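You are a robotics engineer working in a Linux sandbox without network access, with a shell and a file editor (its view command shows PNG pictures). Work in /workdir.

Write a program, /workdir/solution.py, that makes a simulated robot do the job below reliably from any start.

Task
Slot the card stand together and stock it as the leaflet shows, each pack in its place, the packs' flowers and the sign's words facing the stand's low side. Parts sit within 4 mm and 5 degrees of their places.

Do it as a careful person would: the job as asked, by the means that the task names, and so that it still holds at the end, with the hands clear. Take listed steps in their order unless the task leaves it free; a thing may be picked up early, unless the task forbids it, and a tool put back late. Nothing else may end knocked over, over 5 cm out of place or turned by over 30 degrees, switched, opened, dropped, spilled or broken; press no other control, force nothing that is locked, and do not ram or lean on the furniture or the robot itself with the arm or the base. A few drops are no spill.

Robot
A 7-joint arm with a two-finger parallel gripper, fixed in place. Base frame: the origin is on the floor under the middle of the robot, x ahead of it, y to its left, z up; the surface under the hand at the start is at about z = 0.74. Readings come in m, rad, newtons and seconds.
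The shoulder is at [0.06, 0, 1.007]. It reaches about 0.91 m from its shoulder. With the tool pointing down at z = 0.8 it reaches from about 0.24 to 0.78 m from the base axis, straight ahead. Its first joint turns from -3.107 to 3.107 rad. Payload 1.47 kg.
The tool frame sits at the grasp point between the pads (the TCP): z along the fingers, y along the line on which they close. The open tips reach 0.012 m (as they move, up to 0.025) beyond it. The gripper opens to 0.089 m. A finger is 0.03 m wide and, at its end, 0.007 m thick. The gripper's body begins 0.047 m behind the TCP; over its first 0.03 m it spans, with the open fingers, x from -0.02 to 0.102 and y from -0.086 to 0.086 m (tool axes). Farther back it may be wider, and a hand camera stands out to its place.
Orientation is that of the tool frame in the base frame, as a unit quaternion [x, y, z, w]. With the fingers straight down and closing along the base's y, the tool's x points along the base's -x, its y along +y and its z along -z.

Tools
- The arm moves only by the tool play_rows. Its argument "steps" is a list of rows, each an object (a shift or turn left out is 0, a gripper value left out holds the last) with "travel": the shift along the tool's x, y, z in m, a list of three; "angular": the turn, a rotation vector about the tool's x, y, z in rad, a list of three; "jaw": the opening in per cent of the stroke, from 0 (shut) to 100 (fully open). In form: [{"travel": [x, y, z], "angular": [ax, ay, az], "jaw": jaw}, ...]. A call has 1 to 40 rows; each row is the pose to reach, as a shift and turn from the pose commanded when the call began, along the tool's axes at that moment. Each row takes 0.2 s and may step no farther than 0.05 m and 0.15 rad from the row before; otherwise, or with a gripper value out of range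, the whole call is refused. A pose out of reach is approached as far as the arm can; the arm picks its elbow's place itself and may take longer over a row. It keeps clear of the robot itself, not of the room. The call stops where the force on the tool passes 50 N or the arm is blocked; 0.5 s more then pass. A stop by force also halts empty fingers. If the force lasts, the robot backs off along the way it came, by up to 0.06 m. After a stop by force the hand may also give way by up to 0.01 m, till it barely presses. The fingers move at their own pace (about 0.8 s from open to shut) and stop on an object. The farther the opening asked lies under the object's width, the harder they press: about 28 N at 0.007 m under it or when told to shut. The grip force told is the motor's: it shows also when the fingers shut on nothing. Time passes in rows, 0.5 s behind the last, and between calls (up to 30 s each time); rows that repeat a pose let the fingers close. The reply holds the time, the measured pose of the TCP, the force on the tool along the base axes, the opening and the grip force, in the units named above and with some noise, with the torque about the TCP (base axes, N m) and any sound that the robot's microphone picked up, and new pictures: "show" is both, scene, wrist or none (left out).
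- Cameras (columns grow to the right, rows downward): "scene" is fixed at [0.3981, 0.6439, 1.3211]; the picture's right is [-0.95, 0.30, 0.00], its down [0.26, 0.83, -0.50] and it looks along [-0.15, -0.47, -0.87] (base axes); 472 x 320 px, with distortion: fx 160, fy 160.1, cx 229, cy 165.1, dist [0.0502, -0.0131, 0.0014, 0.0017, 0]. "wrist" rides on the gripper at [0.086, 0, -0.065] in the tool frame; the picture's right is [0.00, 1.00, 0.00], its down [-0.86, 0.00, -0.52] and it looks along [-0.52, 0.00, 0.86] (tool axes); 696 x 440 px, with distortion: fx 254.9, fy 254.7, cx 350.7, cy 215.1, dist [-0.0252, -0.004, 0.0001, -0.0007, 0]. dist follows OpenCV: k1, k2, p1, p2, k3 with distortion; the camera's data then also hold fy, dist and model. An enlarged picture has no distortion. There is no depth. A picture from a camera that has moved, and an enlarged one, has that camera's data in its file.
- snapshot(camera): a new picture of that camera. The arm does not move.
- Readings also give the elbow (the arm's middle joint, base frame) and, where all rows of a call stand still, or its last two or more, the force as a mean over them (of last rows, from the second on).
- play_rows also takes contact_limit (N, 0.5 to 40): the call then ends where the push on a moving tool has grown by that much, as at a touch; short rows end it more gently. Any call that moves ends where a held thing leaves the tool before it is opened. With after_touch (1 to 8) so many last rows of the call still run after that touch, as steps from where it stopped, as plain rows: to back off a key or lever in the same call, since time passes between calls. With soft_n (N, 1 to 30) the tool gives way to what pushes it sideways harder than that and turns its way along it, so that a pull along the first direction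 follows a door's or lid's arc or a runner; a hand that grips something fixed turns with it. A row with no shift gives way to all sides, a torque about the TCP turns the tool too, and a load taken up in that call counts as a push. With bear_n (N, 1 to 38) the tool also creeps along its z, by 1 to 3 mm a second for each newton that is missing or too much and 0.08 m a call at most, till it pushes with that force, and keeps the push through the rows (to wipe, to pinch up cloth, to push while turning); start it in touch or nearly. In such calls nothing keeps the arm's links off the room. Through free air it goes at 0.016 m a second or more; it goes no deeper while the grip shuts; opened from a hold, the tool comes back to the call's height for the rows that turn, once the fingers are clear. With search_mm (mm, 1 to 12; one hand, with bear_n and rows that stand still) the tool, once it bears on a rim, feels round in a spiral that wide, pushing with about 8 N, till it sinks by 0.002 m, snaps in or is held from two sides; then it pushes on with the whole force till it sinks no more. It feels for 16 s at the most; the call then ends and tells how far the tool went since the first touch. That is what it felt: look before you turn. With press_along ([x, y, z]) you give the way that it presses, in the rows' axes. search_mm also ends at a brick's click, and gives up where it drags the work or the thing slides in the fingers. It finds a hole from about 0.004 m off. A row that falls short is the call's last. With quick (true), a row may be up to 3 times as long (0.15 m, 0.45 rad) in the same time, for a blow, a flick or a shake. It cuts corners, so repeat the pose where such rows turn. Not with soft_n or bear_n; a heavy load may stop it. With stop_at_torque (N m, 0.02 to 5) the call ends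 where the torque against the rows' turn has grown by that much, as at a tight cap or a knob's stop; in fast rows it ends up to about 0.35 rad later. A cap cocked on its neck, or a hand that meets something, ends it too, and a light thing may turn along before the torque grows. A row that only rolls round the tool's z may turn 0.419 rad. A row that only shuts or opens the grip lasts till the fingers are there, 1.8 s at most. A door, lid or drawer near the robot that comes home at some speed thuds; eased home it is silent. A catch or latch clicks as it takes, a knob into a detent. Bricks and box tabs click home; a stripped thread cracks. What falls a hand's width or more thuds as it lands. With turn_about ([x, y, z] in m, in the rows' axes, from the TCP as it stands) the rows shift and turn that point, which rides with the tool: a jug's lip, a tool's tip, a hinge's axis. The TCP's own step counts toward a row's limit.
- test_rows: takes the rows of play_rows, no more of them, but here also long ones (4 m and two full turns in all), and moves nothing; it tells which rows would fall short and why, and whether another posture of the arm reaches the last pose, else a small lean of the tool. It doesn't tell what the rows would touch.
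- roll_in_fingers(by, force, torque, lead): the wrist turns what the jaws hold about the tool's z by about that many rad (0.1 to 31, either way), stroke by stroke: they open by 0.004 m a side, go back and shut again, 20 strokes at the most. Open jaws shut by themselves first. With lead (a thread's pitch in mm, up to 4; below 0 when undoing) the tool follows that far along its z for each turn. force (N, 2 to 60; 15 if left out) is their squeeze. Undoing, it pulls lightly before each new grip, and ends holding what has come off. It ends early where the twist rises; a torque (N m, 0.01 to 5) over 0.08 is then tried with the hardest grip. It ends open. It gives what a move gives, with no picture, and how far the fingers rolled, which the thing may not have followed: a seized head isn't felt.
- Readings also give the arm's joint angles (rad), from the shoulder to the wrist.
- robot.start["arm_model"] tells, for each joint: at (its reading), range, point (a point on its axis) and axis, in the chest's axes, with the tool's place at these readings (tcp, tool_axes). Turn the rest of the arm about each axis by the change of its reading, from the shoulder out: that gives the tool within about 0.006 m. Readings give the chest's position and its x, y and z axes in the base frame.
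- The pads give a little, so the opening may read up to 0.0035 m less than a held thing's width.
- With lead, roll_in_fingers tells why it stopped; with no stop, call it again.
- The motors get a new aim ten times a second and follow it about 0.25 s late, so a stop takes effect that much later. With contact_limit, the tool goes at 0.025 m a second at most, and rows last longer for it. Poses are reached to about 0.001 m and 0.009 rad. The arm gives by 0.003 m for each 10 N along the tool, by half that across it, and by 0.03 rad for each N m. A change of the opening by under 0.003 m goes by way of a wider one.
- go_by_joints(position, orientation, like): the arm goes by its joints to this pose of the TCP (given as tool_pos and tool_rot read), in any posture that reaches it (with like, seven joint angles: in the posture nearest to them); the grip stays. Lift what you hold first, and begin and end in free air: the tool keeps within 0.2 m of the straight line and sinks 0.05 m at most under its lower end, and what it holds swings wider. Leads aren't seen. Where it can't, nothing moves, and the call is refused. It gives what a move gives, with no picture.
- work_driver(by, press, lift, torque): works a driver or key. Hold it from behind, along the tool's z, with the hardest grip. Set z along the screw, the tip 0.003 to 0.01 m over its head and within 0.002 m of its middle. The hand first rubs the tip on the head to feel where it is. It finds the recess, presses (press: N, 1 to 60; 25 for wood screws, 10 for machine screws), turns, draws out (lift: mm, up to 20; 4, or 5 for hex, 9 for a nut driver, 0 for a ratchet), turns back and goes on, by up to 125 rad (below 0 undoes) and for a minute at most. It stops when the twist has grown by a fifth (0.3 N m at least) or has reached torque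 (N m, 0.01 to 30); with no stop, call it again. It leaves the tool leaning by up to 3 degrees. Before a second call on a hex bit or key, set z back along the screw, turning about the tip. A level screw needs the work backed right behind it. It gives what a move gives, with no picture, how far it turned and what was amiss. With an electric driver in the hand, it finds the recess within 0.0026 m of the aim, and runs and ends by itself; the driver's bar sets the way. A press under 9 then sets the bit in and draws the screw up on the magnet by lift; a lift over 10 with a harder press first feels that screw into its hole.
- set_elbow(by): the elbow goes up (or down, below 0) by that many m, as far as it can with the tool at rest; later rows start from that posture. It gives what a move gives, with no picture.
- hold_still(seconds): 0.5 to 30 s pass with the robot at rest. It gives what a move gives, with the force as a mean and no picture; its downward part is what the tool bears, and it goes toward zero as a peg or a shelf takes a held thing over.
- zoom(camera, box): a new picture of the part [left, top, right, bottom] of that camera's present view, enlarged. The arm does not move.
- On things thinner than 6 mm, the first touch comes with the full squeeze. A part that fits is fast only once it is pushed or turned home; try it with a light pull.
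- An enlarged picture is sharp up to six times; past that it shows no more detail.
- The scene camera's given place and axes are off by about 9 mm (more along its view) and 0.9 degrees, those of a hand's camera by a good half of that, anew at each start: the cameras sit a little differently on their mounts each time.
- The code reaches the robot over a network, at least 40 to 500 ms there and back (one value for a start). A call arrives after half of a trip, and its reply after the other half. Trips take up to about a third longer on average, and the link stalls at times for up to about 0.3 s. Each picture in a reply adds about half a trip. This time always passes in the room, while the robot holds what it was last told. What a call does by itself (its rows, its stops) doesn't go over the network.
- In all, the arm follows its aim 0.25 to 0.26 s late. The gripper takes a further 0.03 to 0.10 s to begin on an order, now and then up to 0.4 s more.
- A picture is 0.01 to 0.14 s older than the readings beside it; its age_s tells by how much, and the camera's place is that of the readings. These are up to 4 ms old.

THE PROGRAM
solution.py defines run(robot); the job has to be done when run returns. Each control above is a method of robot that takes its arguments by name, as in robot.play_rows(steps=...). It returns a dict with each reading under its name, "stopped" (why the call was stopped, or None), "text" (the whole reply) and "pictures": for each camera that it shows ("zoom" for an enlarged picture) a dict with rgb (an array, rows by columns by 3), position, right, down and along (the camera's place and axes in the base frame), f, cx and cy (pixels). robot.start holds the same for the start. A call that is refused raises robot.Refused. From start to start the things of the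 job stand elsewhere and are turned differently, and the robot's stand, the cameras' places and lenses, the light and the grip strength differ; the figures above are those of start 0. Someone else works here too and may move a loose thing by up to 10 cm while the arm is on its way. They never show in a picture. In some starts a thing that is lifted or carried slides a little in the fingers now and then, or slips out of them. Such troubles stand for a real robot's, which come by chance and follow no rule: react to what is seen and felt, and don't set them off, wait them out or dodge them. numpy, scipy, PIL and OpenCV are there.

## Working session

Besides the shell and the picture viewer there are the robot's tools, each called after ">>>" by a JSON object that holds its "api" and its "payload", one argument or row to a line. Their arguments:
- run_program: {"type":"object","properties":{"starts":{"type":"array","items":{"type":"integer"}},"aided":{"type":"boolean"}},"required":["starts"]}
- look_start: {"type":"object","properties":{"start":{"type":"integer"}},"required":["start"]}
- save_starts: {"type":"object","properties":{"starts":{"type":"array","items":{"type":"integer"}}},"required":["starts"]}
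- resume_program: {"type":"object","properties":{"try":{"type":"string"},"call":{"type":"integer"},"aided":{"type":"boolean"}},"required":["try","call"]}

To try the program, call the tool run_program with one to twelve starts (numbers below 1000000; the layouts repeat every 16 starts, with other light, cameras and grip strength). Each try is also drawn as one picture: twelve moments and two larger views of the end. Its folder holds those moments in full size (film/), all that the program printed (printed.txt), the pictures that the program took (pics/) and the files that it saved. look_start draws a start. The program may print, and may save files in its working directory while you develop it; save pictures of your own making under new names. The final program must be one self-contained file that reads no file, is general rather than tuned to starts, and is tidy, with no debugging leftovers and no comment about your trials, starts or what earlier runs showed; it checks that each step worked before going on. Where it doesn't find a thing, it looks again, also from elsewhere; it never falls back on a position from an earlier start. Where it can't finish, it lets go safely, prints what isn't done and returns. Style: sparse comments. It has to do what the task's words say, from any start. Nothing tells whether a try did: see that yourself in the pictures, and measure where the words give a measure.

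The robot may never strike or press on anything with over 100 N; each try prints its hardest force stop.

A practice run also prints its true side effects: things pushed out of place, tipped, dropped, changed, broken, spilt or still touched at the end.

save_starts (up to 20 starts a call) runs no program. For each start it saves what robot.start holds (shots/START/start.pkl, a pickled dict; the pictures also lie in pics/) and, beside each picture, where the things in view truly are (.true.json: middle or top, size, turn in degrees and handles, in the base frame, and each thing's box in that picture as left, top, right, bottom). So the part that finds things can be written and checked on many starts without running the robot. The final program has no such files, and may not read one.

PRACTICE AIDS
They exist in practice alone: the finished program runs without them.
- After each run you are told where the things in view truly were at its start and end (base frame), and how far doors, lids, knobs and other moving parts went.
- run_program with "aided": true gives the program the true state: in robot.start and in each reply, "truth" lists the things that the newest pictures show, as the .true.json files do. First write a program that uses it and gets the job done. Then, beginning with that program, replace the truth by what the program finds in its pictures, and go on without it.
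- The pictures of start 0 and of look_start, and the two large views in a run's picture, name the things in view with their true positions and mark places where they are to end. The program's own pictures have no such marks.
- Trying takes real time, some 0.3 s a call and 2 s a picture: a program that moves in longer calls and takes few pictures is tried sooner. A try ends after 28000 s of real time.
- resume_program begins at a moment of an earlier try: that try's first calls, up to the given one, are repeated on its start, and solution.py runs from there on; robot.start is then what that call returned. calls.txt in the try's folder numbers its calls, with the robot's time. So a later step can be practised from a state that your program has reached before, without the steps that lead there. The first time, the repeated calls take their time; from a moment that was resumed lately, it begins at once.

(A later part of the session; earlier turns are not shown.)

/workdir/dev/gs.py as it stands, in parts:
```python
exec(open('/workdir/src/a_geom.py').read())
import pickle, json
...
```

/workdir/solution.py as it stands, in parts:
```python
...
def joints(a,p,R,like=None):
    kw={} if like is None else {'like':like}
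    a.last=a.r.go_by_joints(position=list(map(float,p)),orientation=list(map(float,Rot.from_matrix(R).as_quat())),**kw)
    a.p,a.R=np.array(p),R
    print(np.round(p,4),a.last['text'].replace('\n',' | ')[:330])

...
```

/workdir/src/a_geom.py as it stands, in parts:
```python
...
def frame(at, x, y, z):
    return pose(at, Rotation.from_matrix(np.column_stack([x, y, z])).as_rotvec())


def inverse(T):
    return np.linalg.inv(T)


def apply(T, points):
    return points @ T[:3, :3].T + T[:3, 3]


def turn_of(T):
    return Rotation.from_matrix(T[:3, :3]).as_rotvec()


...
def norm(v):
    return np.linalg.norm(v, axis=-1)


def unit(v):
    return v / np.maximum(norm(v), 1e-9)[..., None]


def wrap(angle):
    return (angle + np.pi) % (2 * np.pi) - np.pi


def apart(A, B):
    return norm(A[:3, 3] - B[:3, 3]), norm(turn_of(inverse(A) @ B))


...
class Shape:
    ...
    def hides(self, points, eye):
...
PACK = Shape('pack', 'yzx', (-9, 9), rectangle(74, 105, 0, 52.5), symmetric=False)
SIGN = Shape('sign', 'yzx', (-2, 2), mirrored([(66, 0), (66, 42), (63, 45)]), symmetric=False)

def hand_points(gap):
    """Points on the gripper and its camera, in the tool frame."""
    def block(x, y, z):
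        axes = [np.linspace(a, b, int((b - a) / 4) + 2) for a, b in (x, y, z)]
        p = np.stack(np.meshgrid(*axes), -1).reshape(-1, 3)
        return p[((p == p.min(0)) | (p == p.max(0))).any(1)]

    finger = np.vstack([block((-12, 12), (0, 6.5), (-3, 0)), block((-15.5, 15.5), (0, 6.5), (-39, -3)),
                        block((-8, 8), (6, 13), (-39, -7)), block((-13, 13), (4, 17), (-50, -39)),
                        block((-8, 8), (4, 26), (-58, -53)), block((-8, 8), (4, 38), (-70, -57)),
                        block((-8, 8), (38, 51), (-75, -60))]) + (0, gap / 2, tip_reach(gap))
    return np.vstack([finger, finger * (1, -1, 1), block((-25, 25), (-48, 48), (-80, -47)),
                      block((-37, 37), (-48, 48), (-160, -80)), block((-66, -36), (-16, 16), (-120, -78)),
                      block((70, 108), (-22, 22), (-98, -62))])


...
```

```bash
cd /workdir; python3 - <<'EOF'
s=open('src/a_geom.py').read()
s=s[:s.index('def hand_points')]
s+='''@dataclass(eq=False)
class Body:
    shape: Shape
    pose: np.ndarray
    colour: str = ''
    support: float = 0.0

    @property
    def middle(self):
        return apply(self.pose, self.shape.middle)

    @property
    def corners(self):
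        return apply(self.pose, self.shape.corners)

    def distance(self, points):
        return self.shape.distance(apply(inverse(self.pose), points))


# ---------------------------------------------------------------- the hand

FULL_GAP = 88.9
CAMERA = frame((86, 0, -65), Y, (-0.856, 0, -0.517), (-0.517, 0, 0.856))
CLEAR_RAY = unit(np.array([-0.28, 0, 0.96]))
FINGER_BLOCKS = [((-12, 12), (0, 6.5), (-3, 0)), ((-15.5, 15.5), (0, 6.5), (-39, -3)),
                 ((-8, 8), (6, 13), (-39, -7)), ((-13, 13), (2, 17), (-50, -39)),
                 ((-13, 13), (2, 26), (-70, -53)), ((-8, 8), (4, 38), (-70, -57)),
                 ((-8, 8), (38, 51), (-75, -60))]
BODY_BLOCKS = [((-25, 25), (-48, 48), (-80, -47)), ((-37, 37), (-48, 48), (-160, -80)),
               ((-66, -36), (-16, 16), (-120, -78)), ((70, 108), (-22, 22), (-98, -62))]


def tip_reach(gap):
    return np.sqrt(55 ** 2 - (gap / 2 - 9) ** 2) - 29.5


def block_points(block, spacing):
    axes = [np.linspace(a, b, int((b - a) / spacing) + 2) for a, b in block]
    points = np.stack(np.meshgrid(*axes), -1).reshape(-1, 3)
    return points[((points == points.min(0)) | (points == points.max(0))).any(1)]


def finger_blocks(gap, spacing):
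    return [(block_points(block, spacing) + (0, gap / 2, tip_reach(gap))) * (1, side, 1)
            for block in FINGER_BLOCKS for side in (1, -1)]


def hand_points(gap):
    return np.vstack(finger_blocks(gap, 4) + [block_points(b, 7) for b in BODY_BLOCKS])


def hand_at(at, camera_side, lean):
    """Tool pose that points down, leaning away from the camera's side by so many degrees."""
    c, s = np.cos(np.radians(lean)), np.sin(np.radians(lean))
    x, z = camera_side * c + Z * s, camera_side * s - Z * c
    return frame(at, x, np.cross(z, x), z)


def heading(angle):
    return np.array([np.cos(angle), np.sin(angle), 0.0])


'''
open('src/a_geom.py','w').write(s)
EOF
cat > src/b_vision.py <<'EOF'
# ---------------------------------------------------------------- vision

def smooth(image, sigma):
    return cv2.GaussianBlur(image, (0, 0), sigma)


def edge_map(rgb, valid):
    """Edges of about equal weight, as doubled gradient angles in two channels."""
    soft = smooth(rgb, 0.8)
    gx, gy = (cv2.Sobel(soft, cv2.CV_32F, *d, scale=1 / 8) for d in ((1, 0), (0, 1)))
    ones = np.ones(3, np.float32)
    xx, yy, xy = (gx * gx) @ ones, (gy * gy) @ ones, (gx * gy) @ ones
    weight = valid / (0.6 * (xx + yy) + 0.6 * smooth(xx + yy, 1.5) + 25)
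    return np.dstack([(xx - yy) * weight, 2 * xy * weight]).astype(np.float32)


class Lens:
    """What the hand camera's given place and focal length are off by."""

    def __init__(self):
        self.error = np.zeros(7)


class View:
    def __init__(self, picture, gap, lens):
        self.rgb = picture['rgb'].astype(np.float32)
        self.given = frame(np.array(picture['position']) * 1000,
                           picture['right'], picture['down'], picture['along'])
        self.tool = self.given @ inverse(CAMERA)
        self.given_f = picture['f']
        self.centre = np.array([picture['cx'], picture['cy']]) - 0.5
        self.size = np.array(self.rgb.shape[1::-1])
        self.lens = lens
        self.refresh()
        self.free = self._free_of_fingers(gap)
        self._edges = {}

    def refresh(self):
        self.pose = self.given @ pose(self.lens.error[:3], self.lens.error[3:6])
        self.eye = self.pose[:3, 3]
        self.f = self.given_f * (1 + self.lens.error[6])

    def _free_of_fingers(self, gap):
        free = np.zeros(self.rgb.shape[:2], np.uint8)
        free[3:-3, 3:-3] = 1
        rim = 1.0 if self.lens.error.any() else 7.0
        for block in finger_blocks(gap, 99):
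            hull = cv2.convexHull(self.project(apply(self.tool, block)).clip(-9999, 9999).astype(np.int32))
            cv2.fillConvexPoly(free, hull, 0)
            cv2.polylines(free, [hull], True, 0, int(rim * self.f / 50) + 1)
        return free

    def local(self, points):
        return (points - self.eye) @ self.pose[:3, :3]

    def project(self, points):
        q = self.local(points)
        return self.centre + self.f * q[..., :2] / np.maximum(q[..., 2:], 1.0)

    def scale_at(self, point):
        return self.f / max(self.local(point)[2], 40.0)

    def cell(self, pixels):
        i = np.rint(pixels).clip(0, self.size - 1).astype(int)
        return i[..., 1], i[..., 0]

    def sees(self, points, bodies):
        seen = self.free[self.cell(self.project(points))] > 0
        for body in bodies:
            if seen.any():
                back = inverse(body.pose)
                seen[seen] = ~body.shape.hides(apply(back, points[seen]), apply(back, self.eye))
        return seen

    def edges(self, blur):
        level = max(0, int(round(2 * np.log2(max(blur, 1.0)))))
        if not self._edges:
            self._edges[None] = edge_map(self.rgb, self.free)
        if level not in self._edges:
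            self._edges[level] = smooth(self._edges[None], 2 ** (level / 2)) * 2 ** (level / 2)
        return self._edges[level]

    def nearest_edges(self, pixels, normals, reach):
        """Offset to the likeliest edge along each normal, and that edge's contrast."""
        half = np.ceil(reach.max() * 1.5) + 1
        steps = np.arange(-half, half + 0.1, 0.5)
        along = normals[:, ::-1] * (1, -1)
        profile = 0
        for k in (-1.5, -0.5, 0.5, 1.5):
            at = (pixels + k * along)[:, None] + steps[:, None] * normals[:, None]
            profile = profile + cv2.remap(self.rgb, at.astype(np.float32), None, cv2.INTER_CUBIC,
                                          borderMode=cv2.BORDER_REPLICATE) / 4
        slope = norm(profile[:, 3:] - profile[:, :-3]) / 1.5
        a, b, c = slope[:, :-2], slope[:, 1:-1], slope[:, 2:]
        offsets = steps[2:-3] + 0.25 + 0.25 * (a - c) / np.minimum(a - 2 * b + c, -1e-6)
        merit = ((b >= a) & (b > c)) * b ** 0.7 * np.exp(-0.5 * (offsets / reach[:, None]) ** 2)
        best = np.arange(len(b)), merit.argmax(1)
        return offsets[best].clip(-half, half), b[best] * (merit[best] > 0)


class Sighting:
    """The edge points of one body that one view shows."""

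    def __init__(self, body, view, others, floor):
        shape, self.view = body.shape, view
        to_eye = unit(apply(inverse(body.pose), view.eye) - shape.points)
        facing = np.maximum((to_eye * shape.first).sum(1), (to_eye * shape.second).sum(1))
        world = apply(body.pose, shape.points)
        keep = (facing > 0.08) & (world[:, 2] > floor)
        keep[keep] = view.sees(world[keep], [body] + [b for b in others if b is not body])
        self.points, self.tangents = shape.points[keep], shape.tangents[keep]
        self.weights = np.where(shape.outer[keep], 1.0, 0.15)

    def scores(self, poses, blur):
        turns, places = poses[:, :3, :3].transpose(0, 2, 1), poses[:, None, :3, 3]
        pick = slice(None, None, len(self.points) // 250 + 1)
        world = self.points[pick] @ turns + places
        pixels = self.view.project(world)
        t = unit(self.view.project(world + self.tangents[pick] @ turns) - pixels)
        e = self.view.edges(blur * self.view.scale_at(world[0].mean(0)))[self.view.cell(pixels)]
        match = e[..., 0] * (t[..., 1] ** 2 - t[..., 0] ** 2) - e[..., 1] * 2 * t[..., 0] * t[..., 1]
        return match.mean(1) * len(self.points)

    def measure(self, T, reach):
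        """Pixel misfits, their weights, and their derivatives by the body's and the lens's errors."""
        view = self.view
        world = apply(T, self.points)
        q, pixels = view.local(world), view.project(world)
        normals = unit(view.project(world + self.tangents @ T[:3, :3].T) - pixels)[:, ::-1] * (1, -1)
        scale = view.f / np.maximum(q[:, 2], 20)
        window = (reach * scale).clip(1.0, 25)
        misfit, contrast = view.nearest_edges(pixels, normals, window)
        slant = (normals * q[:, :2]).sum(1) / q[:, 2]
        pull = scale[:, None] * np.column_stack([normals, -slant])
        on_body = pull @ view.pose[:3, :3].T @ T[:3, :3]
        slopes = np.column_stack([on_body, np.cross(self.points, on_body),
                                  -pull, -np.cross(q, pull), view.f * slant])
        clear = ((contrast - 3) / 6).clip(0, 1)
        spread = 0.6 + 0.15 * scale
        weights = self.weights * clear / spread ** 2 / (1 + (2 * misfit / window) ** 2) ** 2
        hits = clear * (abs(misfit) < 0.6 + 0.45 * scale)
        return misfit, weights, slopes, hits


def sightings_of(body, views, others, floor):
    found = [Sighting(body, view, others, floor) for view in views]
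    return [s for s in found if len(s.points) >= 8]


def perturbed(T, twists, pivot):
    moves = np.tile(np.eye(4), (len(twists), 1, 1))
    moves[:, :3, :3] = Rotation.from_rotvec(twists[:, 3:]).as_matrix()
    moves[:, :3, 3] = twists[:, :3] + pivot - moves[:, :3, :3] @ pivot
    return T @ moves


def search(body, views, others, spread, floor=-np.inf, pivot=np.zeros(3), count=700):
    """Moves the body to the pose within about the spread whose edges match best."""
    sightings = sightings_of(body, views, others, floor)
    if not sightings:
        return
    random = np.random.default_rng(0)
    spread = np.array(spread, float)
    best, blur = np.zeros((1, 6)), spread[:3].max() / 3
    for share in (1, 0.35, 0.12):
        twists = best[random.integers(len(best), size=count)] + random.normal(size=(count, 6)) * spread * share
        twists = np.vstack([best, twists])
        poses = perturbed(body.pose, twists, pivot)
        order = np.argsort(-sum(s.scores(poses, blur * share ** 0.7) for s in sightings))
        best = twists[order[:count // 60]]
    body.pose = poses[order[0]]


def fit(body, views, others, spread, floor=-np.inf, pivot=np.zeros(3), prior=None,
        reaches=(1.5, 1.0, 0.7, 0.5, 0.5)):
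    """Refines the body's pose and notes what share of its edges the views bear out."""
    prior = body.pose if prior is None else prior
    about = np.eye(6)
    about[:3, 3:] = np.cross(pivot, np.eye(3))
    stiffness = about.T @ np.diag(1 / np.array(spread, float) ** 2) @ about
    sightings = sightings_of(body, views, others, floor)
    body.support = 0.0
    if not sightings:
        return body.support
    for reach in reaches:
        misfit, weights, slopes, hits = map(
            np.concatenate, zip(*(s.measure(body.pose, reach) for s in sightings)))
        slopes, off = slopes[:, :6], inverse(prior) @ body.pose
        step = np.linalg.solve(slopes.T * weights @ slopes + stiffness,
                               slopes.T @ (weights * misfit) - stiffness @ np.r_[off[:3, 3], turn_of(off)])
        body.pose = body.pose @ pose(step[:3], step[3:])
    shares = np.concatenate([s.weights for s in sightings])
    body.support = hits @ shares / (shares.sum() + 4)
    return body.support


def calibrate(lens, bodies, views, floors, reaches):
    """Fits the lens's errors together with the poses of bodies that stand upright."""
    count = len(bodies)
    stiffness = 1 / np.r_[np.tile([20, 20, 20, 0.01, 0.01, 0.1], count), [5] * 3, [0.01] * 3, 0.003] ** 2
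    for reach in reaches:
        matrix, pull = np.diag(stiffness), np.zeros(6 * count + 7)
        pull[-7:] = -stiffness[-7:] * lens.error
        for k, (body, floor) in enumerate(zip(bodies, floors)):
            index = np.r_[6 * k:6 * k + 6, -7:0]
            pull[index[3:5]] = stiffness[3:5] * np.cross(Z, body.pose[2, :3])[:2]
            for sighting in sightings_of(body, views, bodies, floor):
                misfit, weights, slopes, _ = sighting.measure(body.pose, reach)
                weights = weights / max(1.0, reach) ** 2
                matrix[np.ix_(index, index)] += slopes.T * weights @ slopes
                pull[index] += slopes.T @ (weights * misfit)
        step = np.linalg.solve(matrix, pull)
        for k, body in enumerate(bodies):
            body.pose = body.pose @ pose(step[6 * k:6 * k + 3], step[6 * k + 3:6 * k + 6])
        lens.error = lens.error + step[-7:]
        for view in views:
            view.refresh()


class EdgeField:
    """Edges on which several views agree, sampled on level planes over a patch of the table."""

    CELL = 2.0

    def __init__(self, views, patch, half_sizes):
        self.views = views
        self.origin = patch @ pose((-half_sizes[0], -half_sizes[1], 0))
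        self.cells = tuple(int(2 * h / self.CELL) for h in half_sizes)
        self._levels = {}

    def level(self, height):
        if height not in self._levels:
            self._levels[height] = self._gather(height)
        return self._levels[height]

    def _gather(self, height):
        fine = (self.cells[0] * 2, self.cells[1] * 2)
        grid = np.meshgrid(*(np.arange(n, dtype=np.float32) * self.CELL for n in self.cells))
        total = np.zeros((4, *self.cells[::-1]), np.float32)
        for view in self.views:
            plane = inverse(view.pose) @ self.origin @ pose(height * Z)
            lens = np.array([[view.f, 0, view.centre[0]], [0, view.f, view.centre[1]], [0, 0, 1]])
            warp = lens @ (plane[:3][:, [0, 1, 3]] * (self.CELL / 2, self.CELL / 2, 1))
            valid = cv2.warpPerspective(view.free, warp, fine, flags=cv2.WARP_INVERSE_MAP)
            x, y, w, h = cv2.boundingRect(valid[::2, ::2].copy())
            if min(w, h) < 4:
                continue
            crop = np.s_[y:y + h, x:x + w]
            rgb = cv2.warpPerspective(view.rgb, warp @ [[1, 0, 2 * x], [0, 1, 2 * y], [0, 0, 1]],
                                      (2 * w, 2 * h), flags=cv2.WARP_INVERSE_MAP | cv2.INTER_LINEAR,
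                                      borderMode=cv2.BORDER_REPLICATE)
            valid = valid[2 * y:2 * (y + h), 2 * x:2 * (x + w)]
            e = smooth(edge_map(rgb, valid), 1.0)[::2, ::2]
            eye = apply(inverse(self.origin), view.eye)
            dx, dy = grid[0][crop] - float(eye[0]), grid[1][crop] - float(eye[1])
            upright = (e[..., 0] * (dy * dy - dx * dx) - e[..., 1] * 2 * dx * dy) / (dx * dx + dy * dy + 900)
            total[:, y:y + h, x:x + w] += (e[..., 0], e[..., 1], upright, valid[::2, ::2])
        return total[:3] / (total[3] + min(1.0, len(self.views) - 0.99))

    def candidates(self, shape, rest, floor, count):
        """The best matching poses of a shape that rests so on the table, at any place and yaw."""
        points, tangents = apply(rest, shape.points), shape.tangents @ rest[:3, :3].T
        up = np.maximum(shape.first @ rest[2, :3], shape.second @ rest[2, :3]) > 0.9
        upright = (abs(tangents[:, 2]) > 0.9) & (np.ptp(points[:, 2]) > 30)
        use = np.flatnonzero((up | upright) & (points[:, 2] > floor))
        use = use[np.linspace(0, len(use) - 1, min(len(use), 90)).astype(int)]
        heights = np.where(upright, np.round(points[:, 2] / 15 - 0.2) * 15, np.round(points[:, 2]))
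        levels = [self.level(heights[i]) for i in use]
        pad = int(norm(points[:, :2]).max() / self.CELL) + 2
        columns, rows = self.cells
        best, best_yaw = np.zeros((2, rows, columns), np.float32)
        full = np.pi if shape in (PACK, SIGN) or shape.symmetric else 2 * np.pi
        full = full if rest[2, 2] > 0.9 else 2 * np.pi
        for yaw in np.linspace(0, full, int(full * pad / 1.5), endpoint=False):
            turn = pose(turn=yaw * Z)
            offsets = pad - np.rint(apply(turn, points[use]) / self.CELL).astype(int)
            score = np.zeros((rows + 2 * pad, columns + 2 * pad), np.float32)
            for (i, j, _), t, level in zip(offsets, apply(turn, tangents[use]), levels):
                score[j:j + rows, i:i + columns] += level[2] if abs(t[2]) > 0.9 else cv2.addWeighted(
                    level[0], t[1] ** 2 - t[0] ** 2, level[1], -2 * t[0] * t[1], 0)
            score = score[pad:-pad, pad:-pad]
            best_yaw[score > best] = yaw
            np.maximum(best, score, out=best)
        js, is_ = np.nonzero((best == cv2.dilate(best, np.ones((7, 7), np.uint8))) & (best > 0))
        order = np.argsort(-best[js, is_])[:count]
        return [self.origin @ pose((i * self.CELL, j * self.CELL, 0), best_yaw[j, i] * Z) @ rest
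                for i, j in zip(is_[order], js[order])]


def colours_on(body, points, normal, views, others):
    """Colours of the given points of one face, from each view that shows enough of them."""
    world, outward = apply(body.pose, points), body.pose[:3, :3] @ normal
    found = []
    for view in views:
        if unit(view.eye - world.mean(0)) @ outward > 0.12:
            seen = view.sees(world, [b for b in others if b is not body])
            if seen.mean() > 0.25:
                found.append(view.rgb[view.cell(view.project(world[seen]))])
    return np.vstack(found) if found else np.zeros((0, 3), np.float32)


def hue_and_saturation(rgb):
    return cv2.cvtColor(np.float32(rgb).reshape(1, -1, 3) / 255, cv2.COLOR_RGB2HSV)[0, :, :2].T


EOF
cat > src/c_arm.py <<'EOF'
# ---------------------------------------------------------------- the arm

class Setback(Exception):
    """A step did not work out."""


class Kinematics:
    def __init__(self, start):
        model, chest = start['arm_model'], np.array(start['chest position'])
        self.rest = np.array(model['at'])
        self.axes = unit(np.array(model['axis']))
        self.points = (np.array(model['point']) + chest) * 1000
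        self.tool = frame((np.array(model['tcp']) + chest) * 1000, *model['tool_axes'])
        self.low, self.high = np.array(model['range']).T + [[0.04], [-0.04]]
        self.shoulder = self.points[0]

    def bearing(self, point):
        return np.arctan2(*(point - self.shoulder)[1::-1])

    def swing(self, T):
        """How far the camera's side is turned from pointing away from the robot."""
        return wrap(np.arctan2(T[1, 0] + T[0, 1], T[0, 0] - T[1, 1]) - self.bearing(T[:3, 3]))

    def _forward(self, joints):
        T, axes, points = np.eye(4), [], []
        for axis, point, angle in zip(self.axes, self.points, joints - self.rest):
            axes.append(T[:3, :3] @ axis)
            points.append(apply(T, point))
            link = pose(turn=axis * angle)
            link[:3, 3] = point - link[:3, :3] @ point
            T = T @ link
        T = T @ self.tool
        return T, np.vstack([np.cross(axes, T[:3, 3] - points).T / 300, np.transpose(axes)])

    def solve(self, T):
        """Joint angles with the elbow up that reach the pose, or None."""
        joints = np.array([self.bearing(T[:3, 3]), 0.3, 0, 1.8, 0, 1.0, -self.swing(T)])
        ease = np.array([1, 1, 0.3, 1, 1, 1, 1])
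        for _ in range(70):
            reached, slopes = self._forward(joints)
            error = np.r_[(T - reached)[:3, 3] / 300, turn_of(T @ inverse(reached))]
            if norm(error) < 1e-3:
                return joints
            slopes = slopes * ease
            step = ease * (slopes.T @ np.linalg.solve(slopes @ slopes.T + 2e-3 * np.eye(6), error))
            joints = np.clip(joints + step / max(1, 2 * norm(step)), self.low, self.high)
        return None


class Arm:
    def __init__(self, robot):
        self.robot, self.reply = robot, robot.start
        self.kinematics = Kinematics(robot.start)
        self.lens = Lens()
        self.camera = robot.start['pictures']['wrist']
        self.biases = []
        self._view_of(self.camera)

    def _read_pose(self):
        return pose(np.array(self.reply['tool_pos']) * 1000,
                    Rotation.from_quat(self.reply['tool_rot']).as_rotvec())

    @property
    def pose(self):
        """The tool's pose, reckoned like the places of the hand camera."""
        read, bias = self._read_pose(), np.mean(self.biases[-12:], axis=0)
        T = pose(turn=bias[3:]) @ read
        T[:3, 3] = read[:3, 3] + bias[:3]
        return T

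    @property
    def gap(self):
        return self.reply['finger_gap'] * 1000

    @property
    def force(self):
        return np.array(self.reply['force'])

    def _view_of(self, picture):
        view, read = View(picture, self.gap, self.lens), self._read_pose()
        self.biases.append(np.r_[(view.tool - read)[:3, 3], turn_of(view.tool @ inverse(read))])
        return view

    def picture(self, points=None, margin=8.0):
        """An enlarged picture that takes in as many of the points as the camera does."""
        size = np.array(self.camera['rgb'].shape[1::-1])
        low, high = np.zeros(2), size
        if points is not None:
            q = apply(inverse(self.pose @ CAMERA @ pose(self.lens.error[:3])), points)
            depth = np.maximum(q[:, 2:], 30)
            pixels = (self.camera['cx'], self.camera['cy']) + self.camera['f'] * q[:, :2] / depth
            rim = margin * self.camera['f'] / depth
            low = (pixels - rim).min(0).clip(0, size - 100)
            high = np.maximum((pixels + rim).max(0).clip(0, size), low + 100)
        reply = self.robot.zoom(camera='wrist', box=[int(v) for v in (*low, *high)])
        return self._view_of(reply['pictures']['zoom'])

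    def move(self, *waypoints, pace=40.0, gap=None, limit=None, rest=2):
        """Passes through the poses at so many mm a row; tells whether it got to the end."""
        path = [self.pose]
        for goal in waypoints:
            begin = path[-1]
            way = inverse(begin) @ goal
            count = int(max(norm(way[:3, 3]) / pace, norm(turn_of(way)) / 0.13)) + 1
            path += [begin @ pose(way[:3, 3] * k / count, turn_of(way) * k / count)
                     for k in range(1, count + 1)]
        path += path[-1:] * rest
        jaw = {} if gap is None else {'jaw': float(np.clip(100 * gap / FULL_GAP, 0, 100))}
        options = {} if limit is None else {'contact_limit': limit}
        while len(path) > 1:
            back, rows = inverse(path[0]), []
            for T in path[1:41]:
                rows.append({'travel': ((back @ T)[:3, 3] / 1000).tolist(),
                             'angular': turn_of(back @ T).tolist(), **jaw})
                if norm(rows[-1]['angular']) > 2.9:
                    break
            self.reply = self.robot.play_rows(steps=rows, **options)
            if self.reply['stopped']:
                return False
            path = path[len(rows):]
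        return True

    def set_gap(self, gap):
        self.move(gap=gap, rest=3)

    def wait(self, seconds=0.5):
        self.reply = self.robot.hold_still(seconds=seconds)

    def settle(self, goal, points, tolerance, limit=None):
        """Corrects the pose until these points of the tool frame are near enough their places."""
        for gain in (1.0, 0.8, 0.6, 0.6):
            now = self.pose
            if norm((apply(goal, points) - apply(now, points)) * (1, 1, 0.5)).max() < tolerance:
                break
            way = inverse(now) @ goal
            if not self.move(now @ pose(way[:3, 3] * gain, turn_of(way) * gain), limit=limit, rest=1):
                break

    def take_posture(self, goal):
        joints = self.kinematics.solve(goal)
        like = {} if joints is None else {'like': joints.tolist()}
        try:
            self.reply = self.robot.go_by_joints(
                position=(goal[:3, 3] / 1000).tolist(),
                orientation=Rotation.from_matrix(goal[:3, :3]).as_quat().tolist(), **like)
        except self.robot.Refused:
            return False
        return not self.reply['stopped']

    def arc_to(self, begin, end):
        """Poses round the robot from begin to end that keep the wrist within its range."""
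        k = self.kinematics
        wrist = self.reply['joint angles'][6]
        round_base = wrap(k.bearing(end[:3, 3]) - k.bearing(begin[:3, 3]))
        spin = round_base + k.swing(end) + wrist - wrap(k.swing(begin) + wrist)
        tilt = turn_of(pose(turn=-spin * Z) @ end @ inverse(begin))
        first = begin[:3, 3] - k.shoulder
        last = apply(pose(turn=-round_base * Z), end[:3, 3] - k.shoulder)
        count = int(max(abs(round_base) / 0.3, abs(spin) / 0.6)) + 1
        poses = []
        for s in np.arange(1, count + 1) / count:
            T = pose(turn=s * spin * Z) @ pose(turn=s * tilt) @ begin
            T[:3, 3] = k.shoulder + apply(pose(turn=s * round_base * Z), first + s * (last - first))
            poses.append(T)
        return poses


EOF
cat > dev/tail_survey.py <<'EOF'
import pickle
def viewpoint(target, side, lean, distance):
    T=hand_at(target,side,lean)
    return T@pose(-CAMERA[:3,3]-distance*CLEAR_RAY)
def run(robot):
    a=Arm(robot); k=a.kinematics; rec=[]; log=open('log.txt','w')
    z=robot.zoom
    def shot(name,T,pts=None):
        a.move(*a.arc_to(a.pose,T),rest=3)
        print(name,apart(T,a.pose),a.reply['joint angles'],k.solve(T),a.reply['stopped'],file=log)
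        v=a.picture(pts); rec.append((name,dict(rgb=v.rgb.astype(np.uint8),position=v.given[:3,3]/1000,right=v.given[:3,0],down=v.given[:3,1],along=v.given[:3,2],f=v.given_f,cx=v.centre[0]+.5,cy=v.centre[1]+.5),a.gap))
    b=k.bearing(a.pose[:3,3]); base=k.shoulder*(1,1,0)+750*Z
    T=viewpoint(base+550*heading(b),heading(b),25,430)
    print(a.take_posture(T),file=log); shot('over',T)
    t=[t for t in robot.start['truth'] if t['name']=='low panel'][0]
    F=apply(pose(np.array(t['centre'])*1000,Z*np.radians(t['yaw']+90)),np.array([-22,-281,-16.]))
    b=k.bearing(F); box=F+block_points(((-115,115),(-115,115),(0,0)),999)@pose(turn=Z*np.radians(t['yaw']+90))[:3,:3].T
    for sw,lean,d in ((1.57,5,250),(0,50,230),(-1.57,35,330),(-2.7,16,200)):
        shot('cal',viewpoint(F,heading(b+sw),lean,d),box)
    for i,db in enumerate((-0.6,-0.2,0.2,0.6)):
        for r in ((440,660),(660,440))[i%2]:
            P=base+r*heading(b+db)
            shot('survey',viewpoint(P,heading(b+db),16,360),P+block_points(((-190,190),(-250,250),(0,0)),999)@pose(turn=Z*(b+db))[:3,:3].T)
    pickle.dump((rec,robot.start['truth'],a.biases),open('data.pkl','wb'))
    log.close()
EOF
cat src/a_geom.py src/b_vision.py src/c_arm.py dev/tail_survey.py > solution.py; python3 -c "import solution"
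```

```text
(no output)
```

>>> {"api": "run_program", "payload": {
  "starts": [4,6,10],
  "aided": true
}}

```text
start 4: the program ran to its end; ended at 44 s after 27 calls; force stops 0; side effects: none; picture: runs/007_start4/film.png
truly, at the start (base frame, m): stepped side middle [0.606, 0.207, 0.819], turned 45.0 degrees; stepped side middle [0.639, 0.175, 0.819], turned -135.0 degrees; low panel middle [0.262, 0.474, 0.782], turned -45.0 degrees; tall panel middle [0.288, 0.5, 0.797], turned -45.0 degrees; tall panel middle [0.314, 0.526, 0.797], turned -45.0 degrees; tall panel middle [0.34, 0.552, 0.797], turned -45.0 degrees; stand shelf middle [0.224, 0.436, 0.761], turned -44.0 degrees; divider middle [0.464, 0.068, 0.782], turned 45.0 degrees; stand shelf middle [0.192, 0.404, 0.761], turned -47.0 degrees; divider middle [0.496, 0.036, 0.782], turned 45.0 degrees; stand shelf middle [0.159, 0.371, 0.761], turned -44.0 degrees; divider middle [0.528, 0.004, 0.782], turned 45.0 degrees; pink card pack middle [0.756, 0.053, 0.804], turned -45.0 degrees; green card pack middle [0.728, 0.159, 0.804], turned -45.0 degrees; yellow card pack middle [0.717, 0.014, 0.804], turned -45.0 degrees; blue card pack middle [0.795, 0.092, 0.804], turned -45.0 degrees
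truly, at the end (base frame, m): stepped side middle [0.606, 0.207, 0.819], turned 45.0 degrees; stepped side middle [0.639, 0.175, 0.819], turned -135.0 degrees; low panel middle [0.262, 0.474, 0.782], turned -45.0 degrees; tall panel middle [0.288, 0.5, 0.797], turned -45.0 degrees; tall panel middle [0.314, 0.526, 0.797], turned -45.0 degrees; tall panel middle [0.34, 0.552, 0.797], turned -45.0 degrees; stand shelf middle [0.224, 0.436, 0.761], turned -44.0 degrees; divider middle [0.464, 0.068, 0.782], turned 45.0 degrees; stand shelf middle [0.192, 0.404, 0.761], turned -47.0 degrees; divider middle [0.496, 0.036, 0.782], turned 45.0 degrees; stand shelf middle [0.159, 0.371, 0.761], turned -44.0 degrees; divider middle [0.528, 0.004, 0.782], turned 45.0 degrees; pink card pack middle [0.756, 0.053, 0.804], turned -45.0 degrees; green card pack middle [0.728, 0.159, 0.804], turned -45.0 degrees; yellow card pack middle [0.717, 0.014, 0.804], turned -45.0 degrees; blue card pack middle [0.795, 0.092, 0.804], turned -45.0 degrees

start 6: the program ran to its end; ended at 37 s after 27 calls; force stops 0; side effects: none; picture: runs/007_start6/film.png
truly, at the start (base frame, m): stepped side middle [0.571, 0.384, 0.819], turned 45.0 degrees; stepped side middle [0.603, 0.351, 0.819], turned -135.0 degrees; low panel middle [0.226, 0.651, 0.782], turned -45.0 degrees; tall panel middle [0.252, 0.677, 0.797], turned -45.0 degrees; tall panel middle [0.279, 0.703, 0.797], turned -45.0 degrees; tall panel middle [0.305, 0.729, 0.797], turned -45.0 degrees; stand shelf middle [0.189, 0.613, 0.761], turned -44.0 degrees; divider middle [0.429, 0.245, 0.782], turned 45.0 degrees; stand shelf middle [0.156, 0.581, 0.761], turned -47.0 degrees; divider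 middle [0.46, 0.213, 0.782], turned 45.0 degrees; stand shelf middle [0.124, 0.548, 0.761], turned -44.0 degrees; divider middle [0.492, 0.181, 0.782], turned 45.0 degrees; pink card pack middle [0.721, 0.23, 0.804], turned -45.0 degrees; green card pack middle [0.692, 0.336, 0.804], turned -45.0 degrees; yellow card pack middle [0.682, 0.191, 0.804], turned -45.0 degrees; blue card pack middle [0.759, 0.269, 0.804], turned -45.0 degrees
truly, at the end (base frame, m): stepped side middle [0.571, 0.384, 0.819], turned 45.0 degrees; stepped side middle [0.603, 0.351, 0.819], turned -135.0 degrees; low panel middle [0.226, 0.651, 0.782], turned -45.0 degrees; tall panel middle [0.252, 0.677, 0.797], turned -45.0 degrees; tall panel middle [0.279, 0.703, 0.797], turned -45.0 degrees; tall panel middle [0.305, 0.729, 0.797], turned -45.0 degrees; stand shelf middle [0.189, 0.613, 0.761], turned -44.0 degrees; divider middle [0.429, 0.245, 0.782], turned 45.0 degrees; stand shelf middle [0.156, 0.581, 0.761], turned -47.0 degrees; divider middle [0.46, 0.213, 0.782], turned 45.0 degrees; stand shelf middle [0.124, 0.548, 0.761], turned -44.0 degrees; divider middle [0.492, 0.181, 0.782], turned 45.0 degrees; pink card pack middle [0.721, 0.23, 0.804], turned -45.0 degrees; green card pack middle [0.692, 0.336, 0.804], turned -45.0 degrees; yellow card pack middle [0.682, 0.191, 0.804], turned -45.0 degrees; blue card pack middle [0.759, 0.269, 0.804], turned -45.0 degrees

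start 10: the program ran to its end; ended at 51 s after 27 calls; force stops 0; side effects: none; picture: runs/007_start10/film.png
truly, at the start (base frame, m): stepped side middle [0.525, -0.232, 0.819], turned 0.0 degrees; stepped side middle [0.525, -0.278, 0.819], turned 180.0 degrees; low panel middle [0.47, 0.2, 0.782], turned -90.0 degrees; tall panel middle [0.507, 0.2, 0.797], turned -90.0 degrees; tall panel middle [0.544, 0.2, 0.797], turned -90.0 degrees; tall panel middle [0.581, 0.2, 0.797], turned -90.0 degrees; stand shelf middle [0.417, 0.2, 0.761], turned -89.0 degrees; divider middle [0.326, -0.23, 0.782], turned 0.0 degrees; stand shelf middle [0.371, 0.2, 0.761], turned -92.0 degrees; divider middle [0.326, -0.275, 0.782], turned 0.0 degrees; stand shelf middle [0.325, 0.2, 0.761], turned -89.0 degrees; divider middle [0.326, -0.32, 0.782], turned 0.0 degrees; pink card pack middle [0.522, -0.447, 0.804], turned -90.0 degrees; green card pack middle [0.577, -0.352, 0.804], turned -90.0 degrees; yellow card pack middle [0.467, -0.447, 0.804], turned -90.0 degrees; blue card pack middle [0.577, -0.447, 0.804], turned -90.0 degrees
truly, at the end (base frame, m): stepped side middle [0.525, -0.232, 0.819], turned 0.0 degrees; stepped side middle [0.525, -0.278, 0.819], turned 180.0 degrees; low panel middle [0.47, 0.2, 0.782], turned -90.0 degrees; tall panel middle [0.507, 0.2, 0.797], turned -90.0 degrees; tall panel middle [0.544, 0.2, 0.797], turned -90.0 degrees; tall panel middle [0.581, 0.2, 0.797], turned -90.0 degrees; stand shelf middle [0.417, 0.2, 0.761], turned -89.0 degrees; divider middle [0.326, -0.23, 0.782], turned 0.0 degrees; stand shelf middle [0.371, 0.2, 0.761], turned -92.0 degrees; divider middle [0.326, -0.275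, 0.782], turned 0.0 degrees; stand shelf middle [0.325, 0.2, 0.761], turned -89.0 degrees; divider middle [0.326, -0.32, 0.782], turned 0.0 degrees; pink card pack middle [0.522, -0.447, 0.804], turned -90.0 degrees; green card pack middle [0.577, -0.352, 0.804], turned -90.0 degrees; yellow card pack middle [0.467, -0.447, 0.804], turned -90.0 degrees; blue card pack middle [0.577, -0.447, 0.804], turned -90.0 degrees
```

```bash
cd /workdir; ls runs; cat runs/009*/log.txt | sed 's/np.float64//g' | cut -c1-200
```

```text
002_start1
003_start0
004_start0
005_start0
006_start0
007_start10
007_start4
007_start6cat: 'runs/009*/log.txt': No such file or directory
```

```bash
cd /workdir && cat src/a_geom.py
```

```text
"""Slots the card stand together and stocks it, in the leaflet's order.

Parts are found and measured by fitting their edge models to hand camera pictures.
Lengths are in mm. Stand axes: x from the low side to the back, y to the left, z up.
"""
from dataclasses import dataclass

import cv2
import numpy as np
from scipy.optimize import linear_sum_assignment
from scipy.spatial.transform import Rotation

X, Y, Z = np.eye(3)


# ---------------------------------------------------------------- poses

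def pose(at=(0, 0, 0), turn=(0, 0, 0)):
    T = np.eye(4)
    T[:3, :3] = cv2.Rodrigues(np.array(turn, float))[0]
    T[:3, 3] = at
    return T


def frame(at, x, y, z):
    return pose(at, Rotation.from_matrix(np.column_stack([x, y, z])).as_rotvec())


def inverse(T):
    return np.linalg.inv(T)


def apply(T, points):
    return points @ T[:3, :3].T + T[:3, 3]


def turn_of(T):
    return Rotation.from_matrix(T[:3, :3]).as_rotvec()


def yaw_of(T):
    return np.arctan2(T[1, 0] - T[0, 1], T[0, 0] + T[1, 1])


def shifted(T, by):
    return pose(by) @ T


def norm(v):
    return np.linalg.norm(v, axis=-1)


def unit(v):
    return v / np.maximum(norm(v), 1e-9)[..., None]


def wrap(angle):
    return (angle + np.pi) % (2 * np.pi) - np.pi


def apart(A, B):
    return norm(A[:3, 3] - B[:3, 3]), norm(turn_of(inverse(A) @ B))


HALF_TURN = pose(turn=np.pi * Z)


# ---------------------------------------------------------------- the kit

class Shape:
    """A flat part: an outline with holes, drawn in two axes and extruded along the third."""

    GRID, MARGIN = 4, 30

    def __init__(self, name, axes, span, outline, holes=(), symmetric=True):
        self.name, self.symmetric, self.span = name, symmetric, span
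        self.basis = np.array([{'x': X, 'y': Y, 'z': Z}[a] for a in axes])
        self.loops = [np.array(outline, float)] + [np.array(h[::-1], float) for h in holes]
        self.low = np.append(self.loops[0].min(0), span[0])
        self.high = np.append(self.loops[0].max(0), span[1])
        self.corners = np.array([[*p, s] for p in outline for s in span]) @ self.basis
        self.middle = (self.low + self.high) / 2 @ self.basis
        self.size = (self.high - self.low) @ self.basis
        self.radius = norm(self.size) / 2
        self._make_distance_map()
        self._make_edge_points()

    def _make_distance_map(self):
        self.origin = self.low[:2] - self.MARGIN
        columns, rows = ((self.high[:2] + self.MARGIN - self.origin) * self.GRID).astype(int)
        solid = np.zeros((rows, columns), np.uint8)
        cv2.fillPoly(solid, [np.round((p - self.origin) * self.GRID).astype(np.int32)
                             for p in self.loops], 1)
        self.map = (cv2.distanceTransform(1 - solid, cv2.DIST_L2, 5)
                    - cv2.distanceTransform(solid, cv2.DIST_L2, 5) + solid) / self.GRID

    def _make_edge_points(self):
        edges = []
        for loop in self.loops:
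            ring = np.column_stack([loop, np.zeros(len(loop))])
            ahead = np.roll(ring, -1, 0)
            outward = np.cross(unit(ahead - ring), Z)
            for a, b, n, before in zip(ring, ahead, outward, np.roll(outward, 1, 0)):
                for level, face in zip(self.span, (-Z, Z)):
                    edges.append((a + level * Z, b + level * Z, n, face, loop is self.loops[0]))
                if np.cross(before, n)[2] > 0:
                    edges.append((a + self.span[0] * Z, a + self.span[1] * Z, before, n,
                                  loop is self.loops[0]))
        rows = []
        for a, b, first, second, outer in edges:
            length = norm(b - a)
            count = int(np.ceil(min(length / 1.2, 3 + length / 5)))
            for s in (np.arange(count) + 0.5) / count:
                rows.append([*(a + s * (b - a)), *unit(b - a), *first, *second, outer])
        rows = np.array(rows)
        self.points, self.tangents, self.first, self.second = (
            rows[:, i:i + 3] @ self.basis for i in (0, 3, 6, 9))
        self.outer = rows[:, 12] > 0

    def _planar_distance(self, q):
        cell = np.rint((q[..., :2] - self.origin) * self.GRID).astype(int)
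        rows, columns = self.map.shape
        return self.map[cell[..., 1].clip(0, rows - 1), cell[..., 0].clip(0, columns - 1)]

    def distance(self, points):
        q = points @ self.basis.T
        a = self._planar_distance(q)
        b = np.maximum(self.span[0] - q[..., 2], q[..., 2] - self.span[1])
        return np.where((a > 0) & (b > 0), np.hypot(a, b), np.maximum(a, b))

    def hides(self, points, eye):
        q = points @ self.basis.T
        way = eye @ self.basis.T - q + 1e-9
        a, b = (self.low + 0.15 - q) / way, (self.high - 0.15 - q) / way
        enter = np.maximum(np.minimum(a, b).max(1), 0)
        leave = np.minimum(np.maximum(a, b).min(1), 1)
        hit = enter < leave
        s = enter[hit, None] + (leave - enter)[hit, None] * np.linspace(0, 1, 24)
        inside = self._planar_distance(q[hit, None] + s[..., None] * way[hit, None]) < -0.1
        hit[hit] = inside.any(1)
        return hit


def rectangle(width, height, x=0.0, y=0.0):
    return [(x + i * width / 2, y + j * height / 2) for i, j in ((-1, -1), (1, -1), (1, 1), (-1, 1))]


def mirrored(half):
    return half + [(-a, b) for a, b in half[::-1]]


def crest(right, left, top, bevel):
    return [(right, top - bevel), (right - bevel, top), (left + bevel, top), (left, top - bevel)]


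def side_outline():
    line = [(-52, 0), (52, 0)] + crest(52, 41.25, 102, 1.5) + [(41.25, 88)]
    for middle, step, slot in ((26, 102, 58), (0, 72, 28), (-26, 42, 28)):
        tread = crest(middle + 10.75, middle - 10.75, step, 1.5)
        tab = [(middle + 5, step)] + crest(middle + 5, middle - 5, step + 33, 2) + [(middle - 5, step)]
        line += [(middle + 10.75, step - 14)] + tread[:2] + tab + tread[2:] + [(middle - 10.75, slot)]
    return line + [(-41.25, 28)] + crest(-41.25, -52, 42, 1.5)


def panel_outline(height):
    notch = [(77.65, 0), (80.15, 2.5), (80.15, 10), (86.85, 10), (86.85, 2.5), (89.35, 0)]
    return mirrored(notch + [(100, 0), (100, height - 5), (95, height)])


FOOT = Shape('foot', 'xyz', (0, 16), rectangle(146, 210, -9),
             [rectangle(105, 7, 0, 83.5), rectangle(105, 7, 0, -83.5), rectangle(5, 133, -69)],
             symmetric=False)
SIDE = Shape('side', 'xzy', (-3, 3), side_outline(), symmetric=False)
SHELF = Shape('shelf', 'xyz', (0, 9), rectangle(20.6, 196),
              [rectangle(11, 7, 0, y) for y in (-83.5, 0, 83.5)])
TALL_PANEL = Shape('tall panel', 'yzx', (-2, 2), panel_outline(91))
LOW_PANEL = Shape('low panel', 'yzx', (-2, 2), panel_outline(61))
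DIVIDER = Shape('divider', 'xzy', (-3, 3),
                mirrored([(3.5, 0), (5, 1.5), (5, 9), (9.5, 9), (9.5, 54), (5.5, 58)]))
PACK = Shape('pack', 'yzx', (-9, 9), rectangle(74, 105, 0, 52.5), symmetric=False)
SIGN = Shape('sign', 'yzx', (-2, 2), mirrored([(66, 0), (66, 42), (63, 45)]), symmetric=False)


@dataclass(eq=False)
class Body:
    shape: Shape
    pose: np.ndarray
    colour: str = ''
    support: float = 0.0

    @property
    def middle(self):
        return apply(self.pose, self.shape.middle)

    @property
    def corners(self):
        return apply(self.pose, self.shape.corners)

    def distance(self, points):
        return self.shape.distance(apply(inverse(self.pose), points))


# ---------------------------------------------------------------- the hand

FULL_GAP = 88.9
CAMERA = frame((86, 0, -65), Y, (-0.856, 0, -0.517), (-0.517, 0, 0.856))
CLEAR_RAY = unit(np.array([-0.28, 0, 0.96]))
FINGER_BLOCKS = [((-12, 12), (0, 6.5), (-3, 0)), ((-15.5, 15.5), (0, 6.5), (-39, -3)),
                 ((-8, 8), (6, 13), (-39, -7)), ((-13, 13), (2, 17), (-50, -39)),
                 ((-13, 13), (2, 26), (-70, -53)), ((-8, 8), (4, 38), (-70, -57)),
                 ((-8, 8), (38, 51), (-75, -60))]
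BODY_BLOCKS = [((-25, 25), (-48, 48), (-80, -47)), ((-37, 37), (-48, 48), (-160, -80)),
               ((-66, -36), (-16, 16), (-120, -78)), ((70, 108), (-22, 22), (-98, -62))]


def tip_reach(gap):
    return np.sqrt(55 ** 2 - (gap / 2 - 9) ** 2) - 29.5


def block_points(block, spacing):
    axes = [np.linspace(a, b, int((b - a) / spacing) + 2) for a, b in block]
    points = np.stack(np.meshgrid(*axes), -1).reshape(-1, 3)
    return points[((points == points.min(0)) | (points == points.max(0))).any(1)]


def finger_blocks(gap, spacing):
    return [(block_points(block, spacing) + (0, gap / 2, tip_reach(gap))) * (1, side, 1)
            for block in FINGER_BLOCKS for side in (1, -1)]


def hand_points(gap):
    return np.vstack(finger_blocks(gap, 4) + [block_points(b, 7) for b in BODY_BLOCKS])


def hand_at(at, camera_side, lean):
    """Tool pose that points down, leaning away from the camera's side by so many degrees."""
    c, s = np.cos(np.radians(lean)), np.sin(np.radians(lean))
    x, z = camera_side * c + Z * s, camera_side * s - Z * c
    return frame(at, x, np.cross(z, x), z)


def heading(angle):
    return np.array([np.cos(angle), np.sin(angle), 0.0])
```

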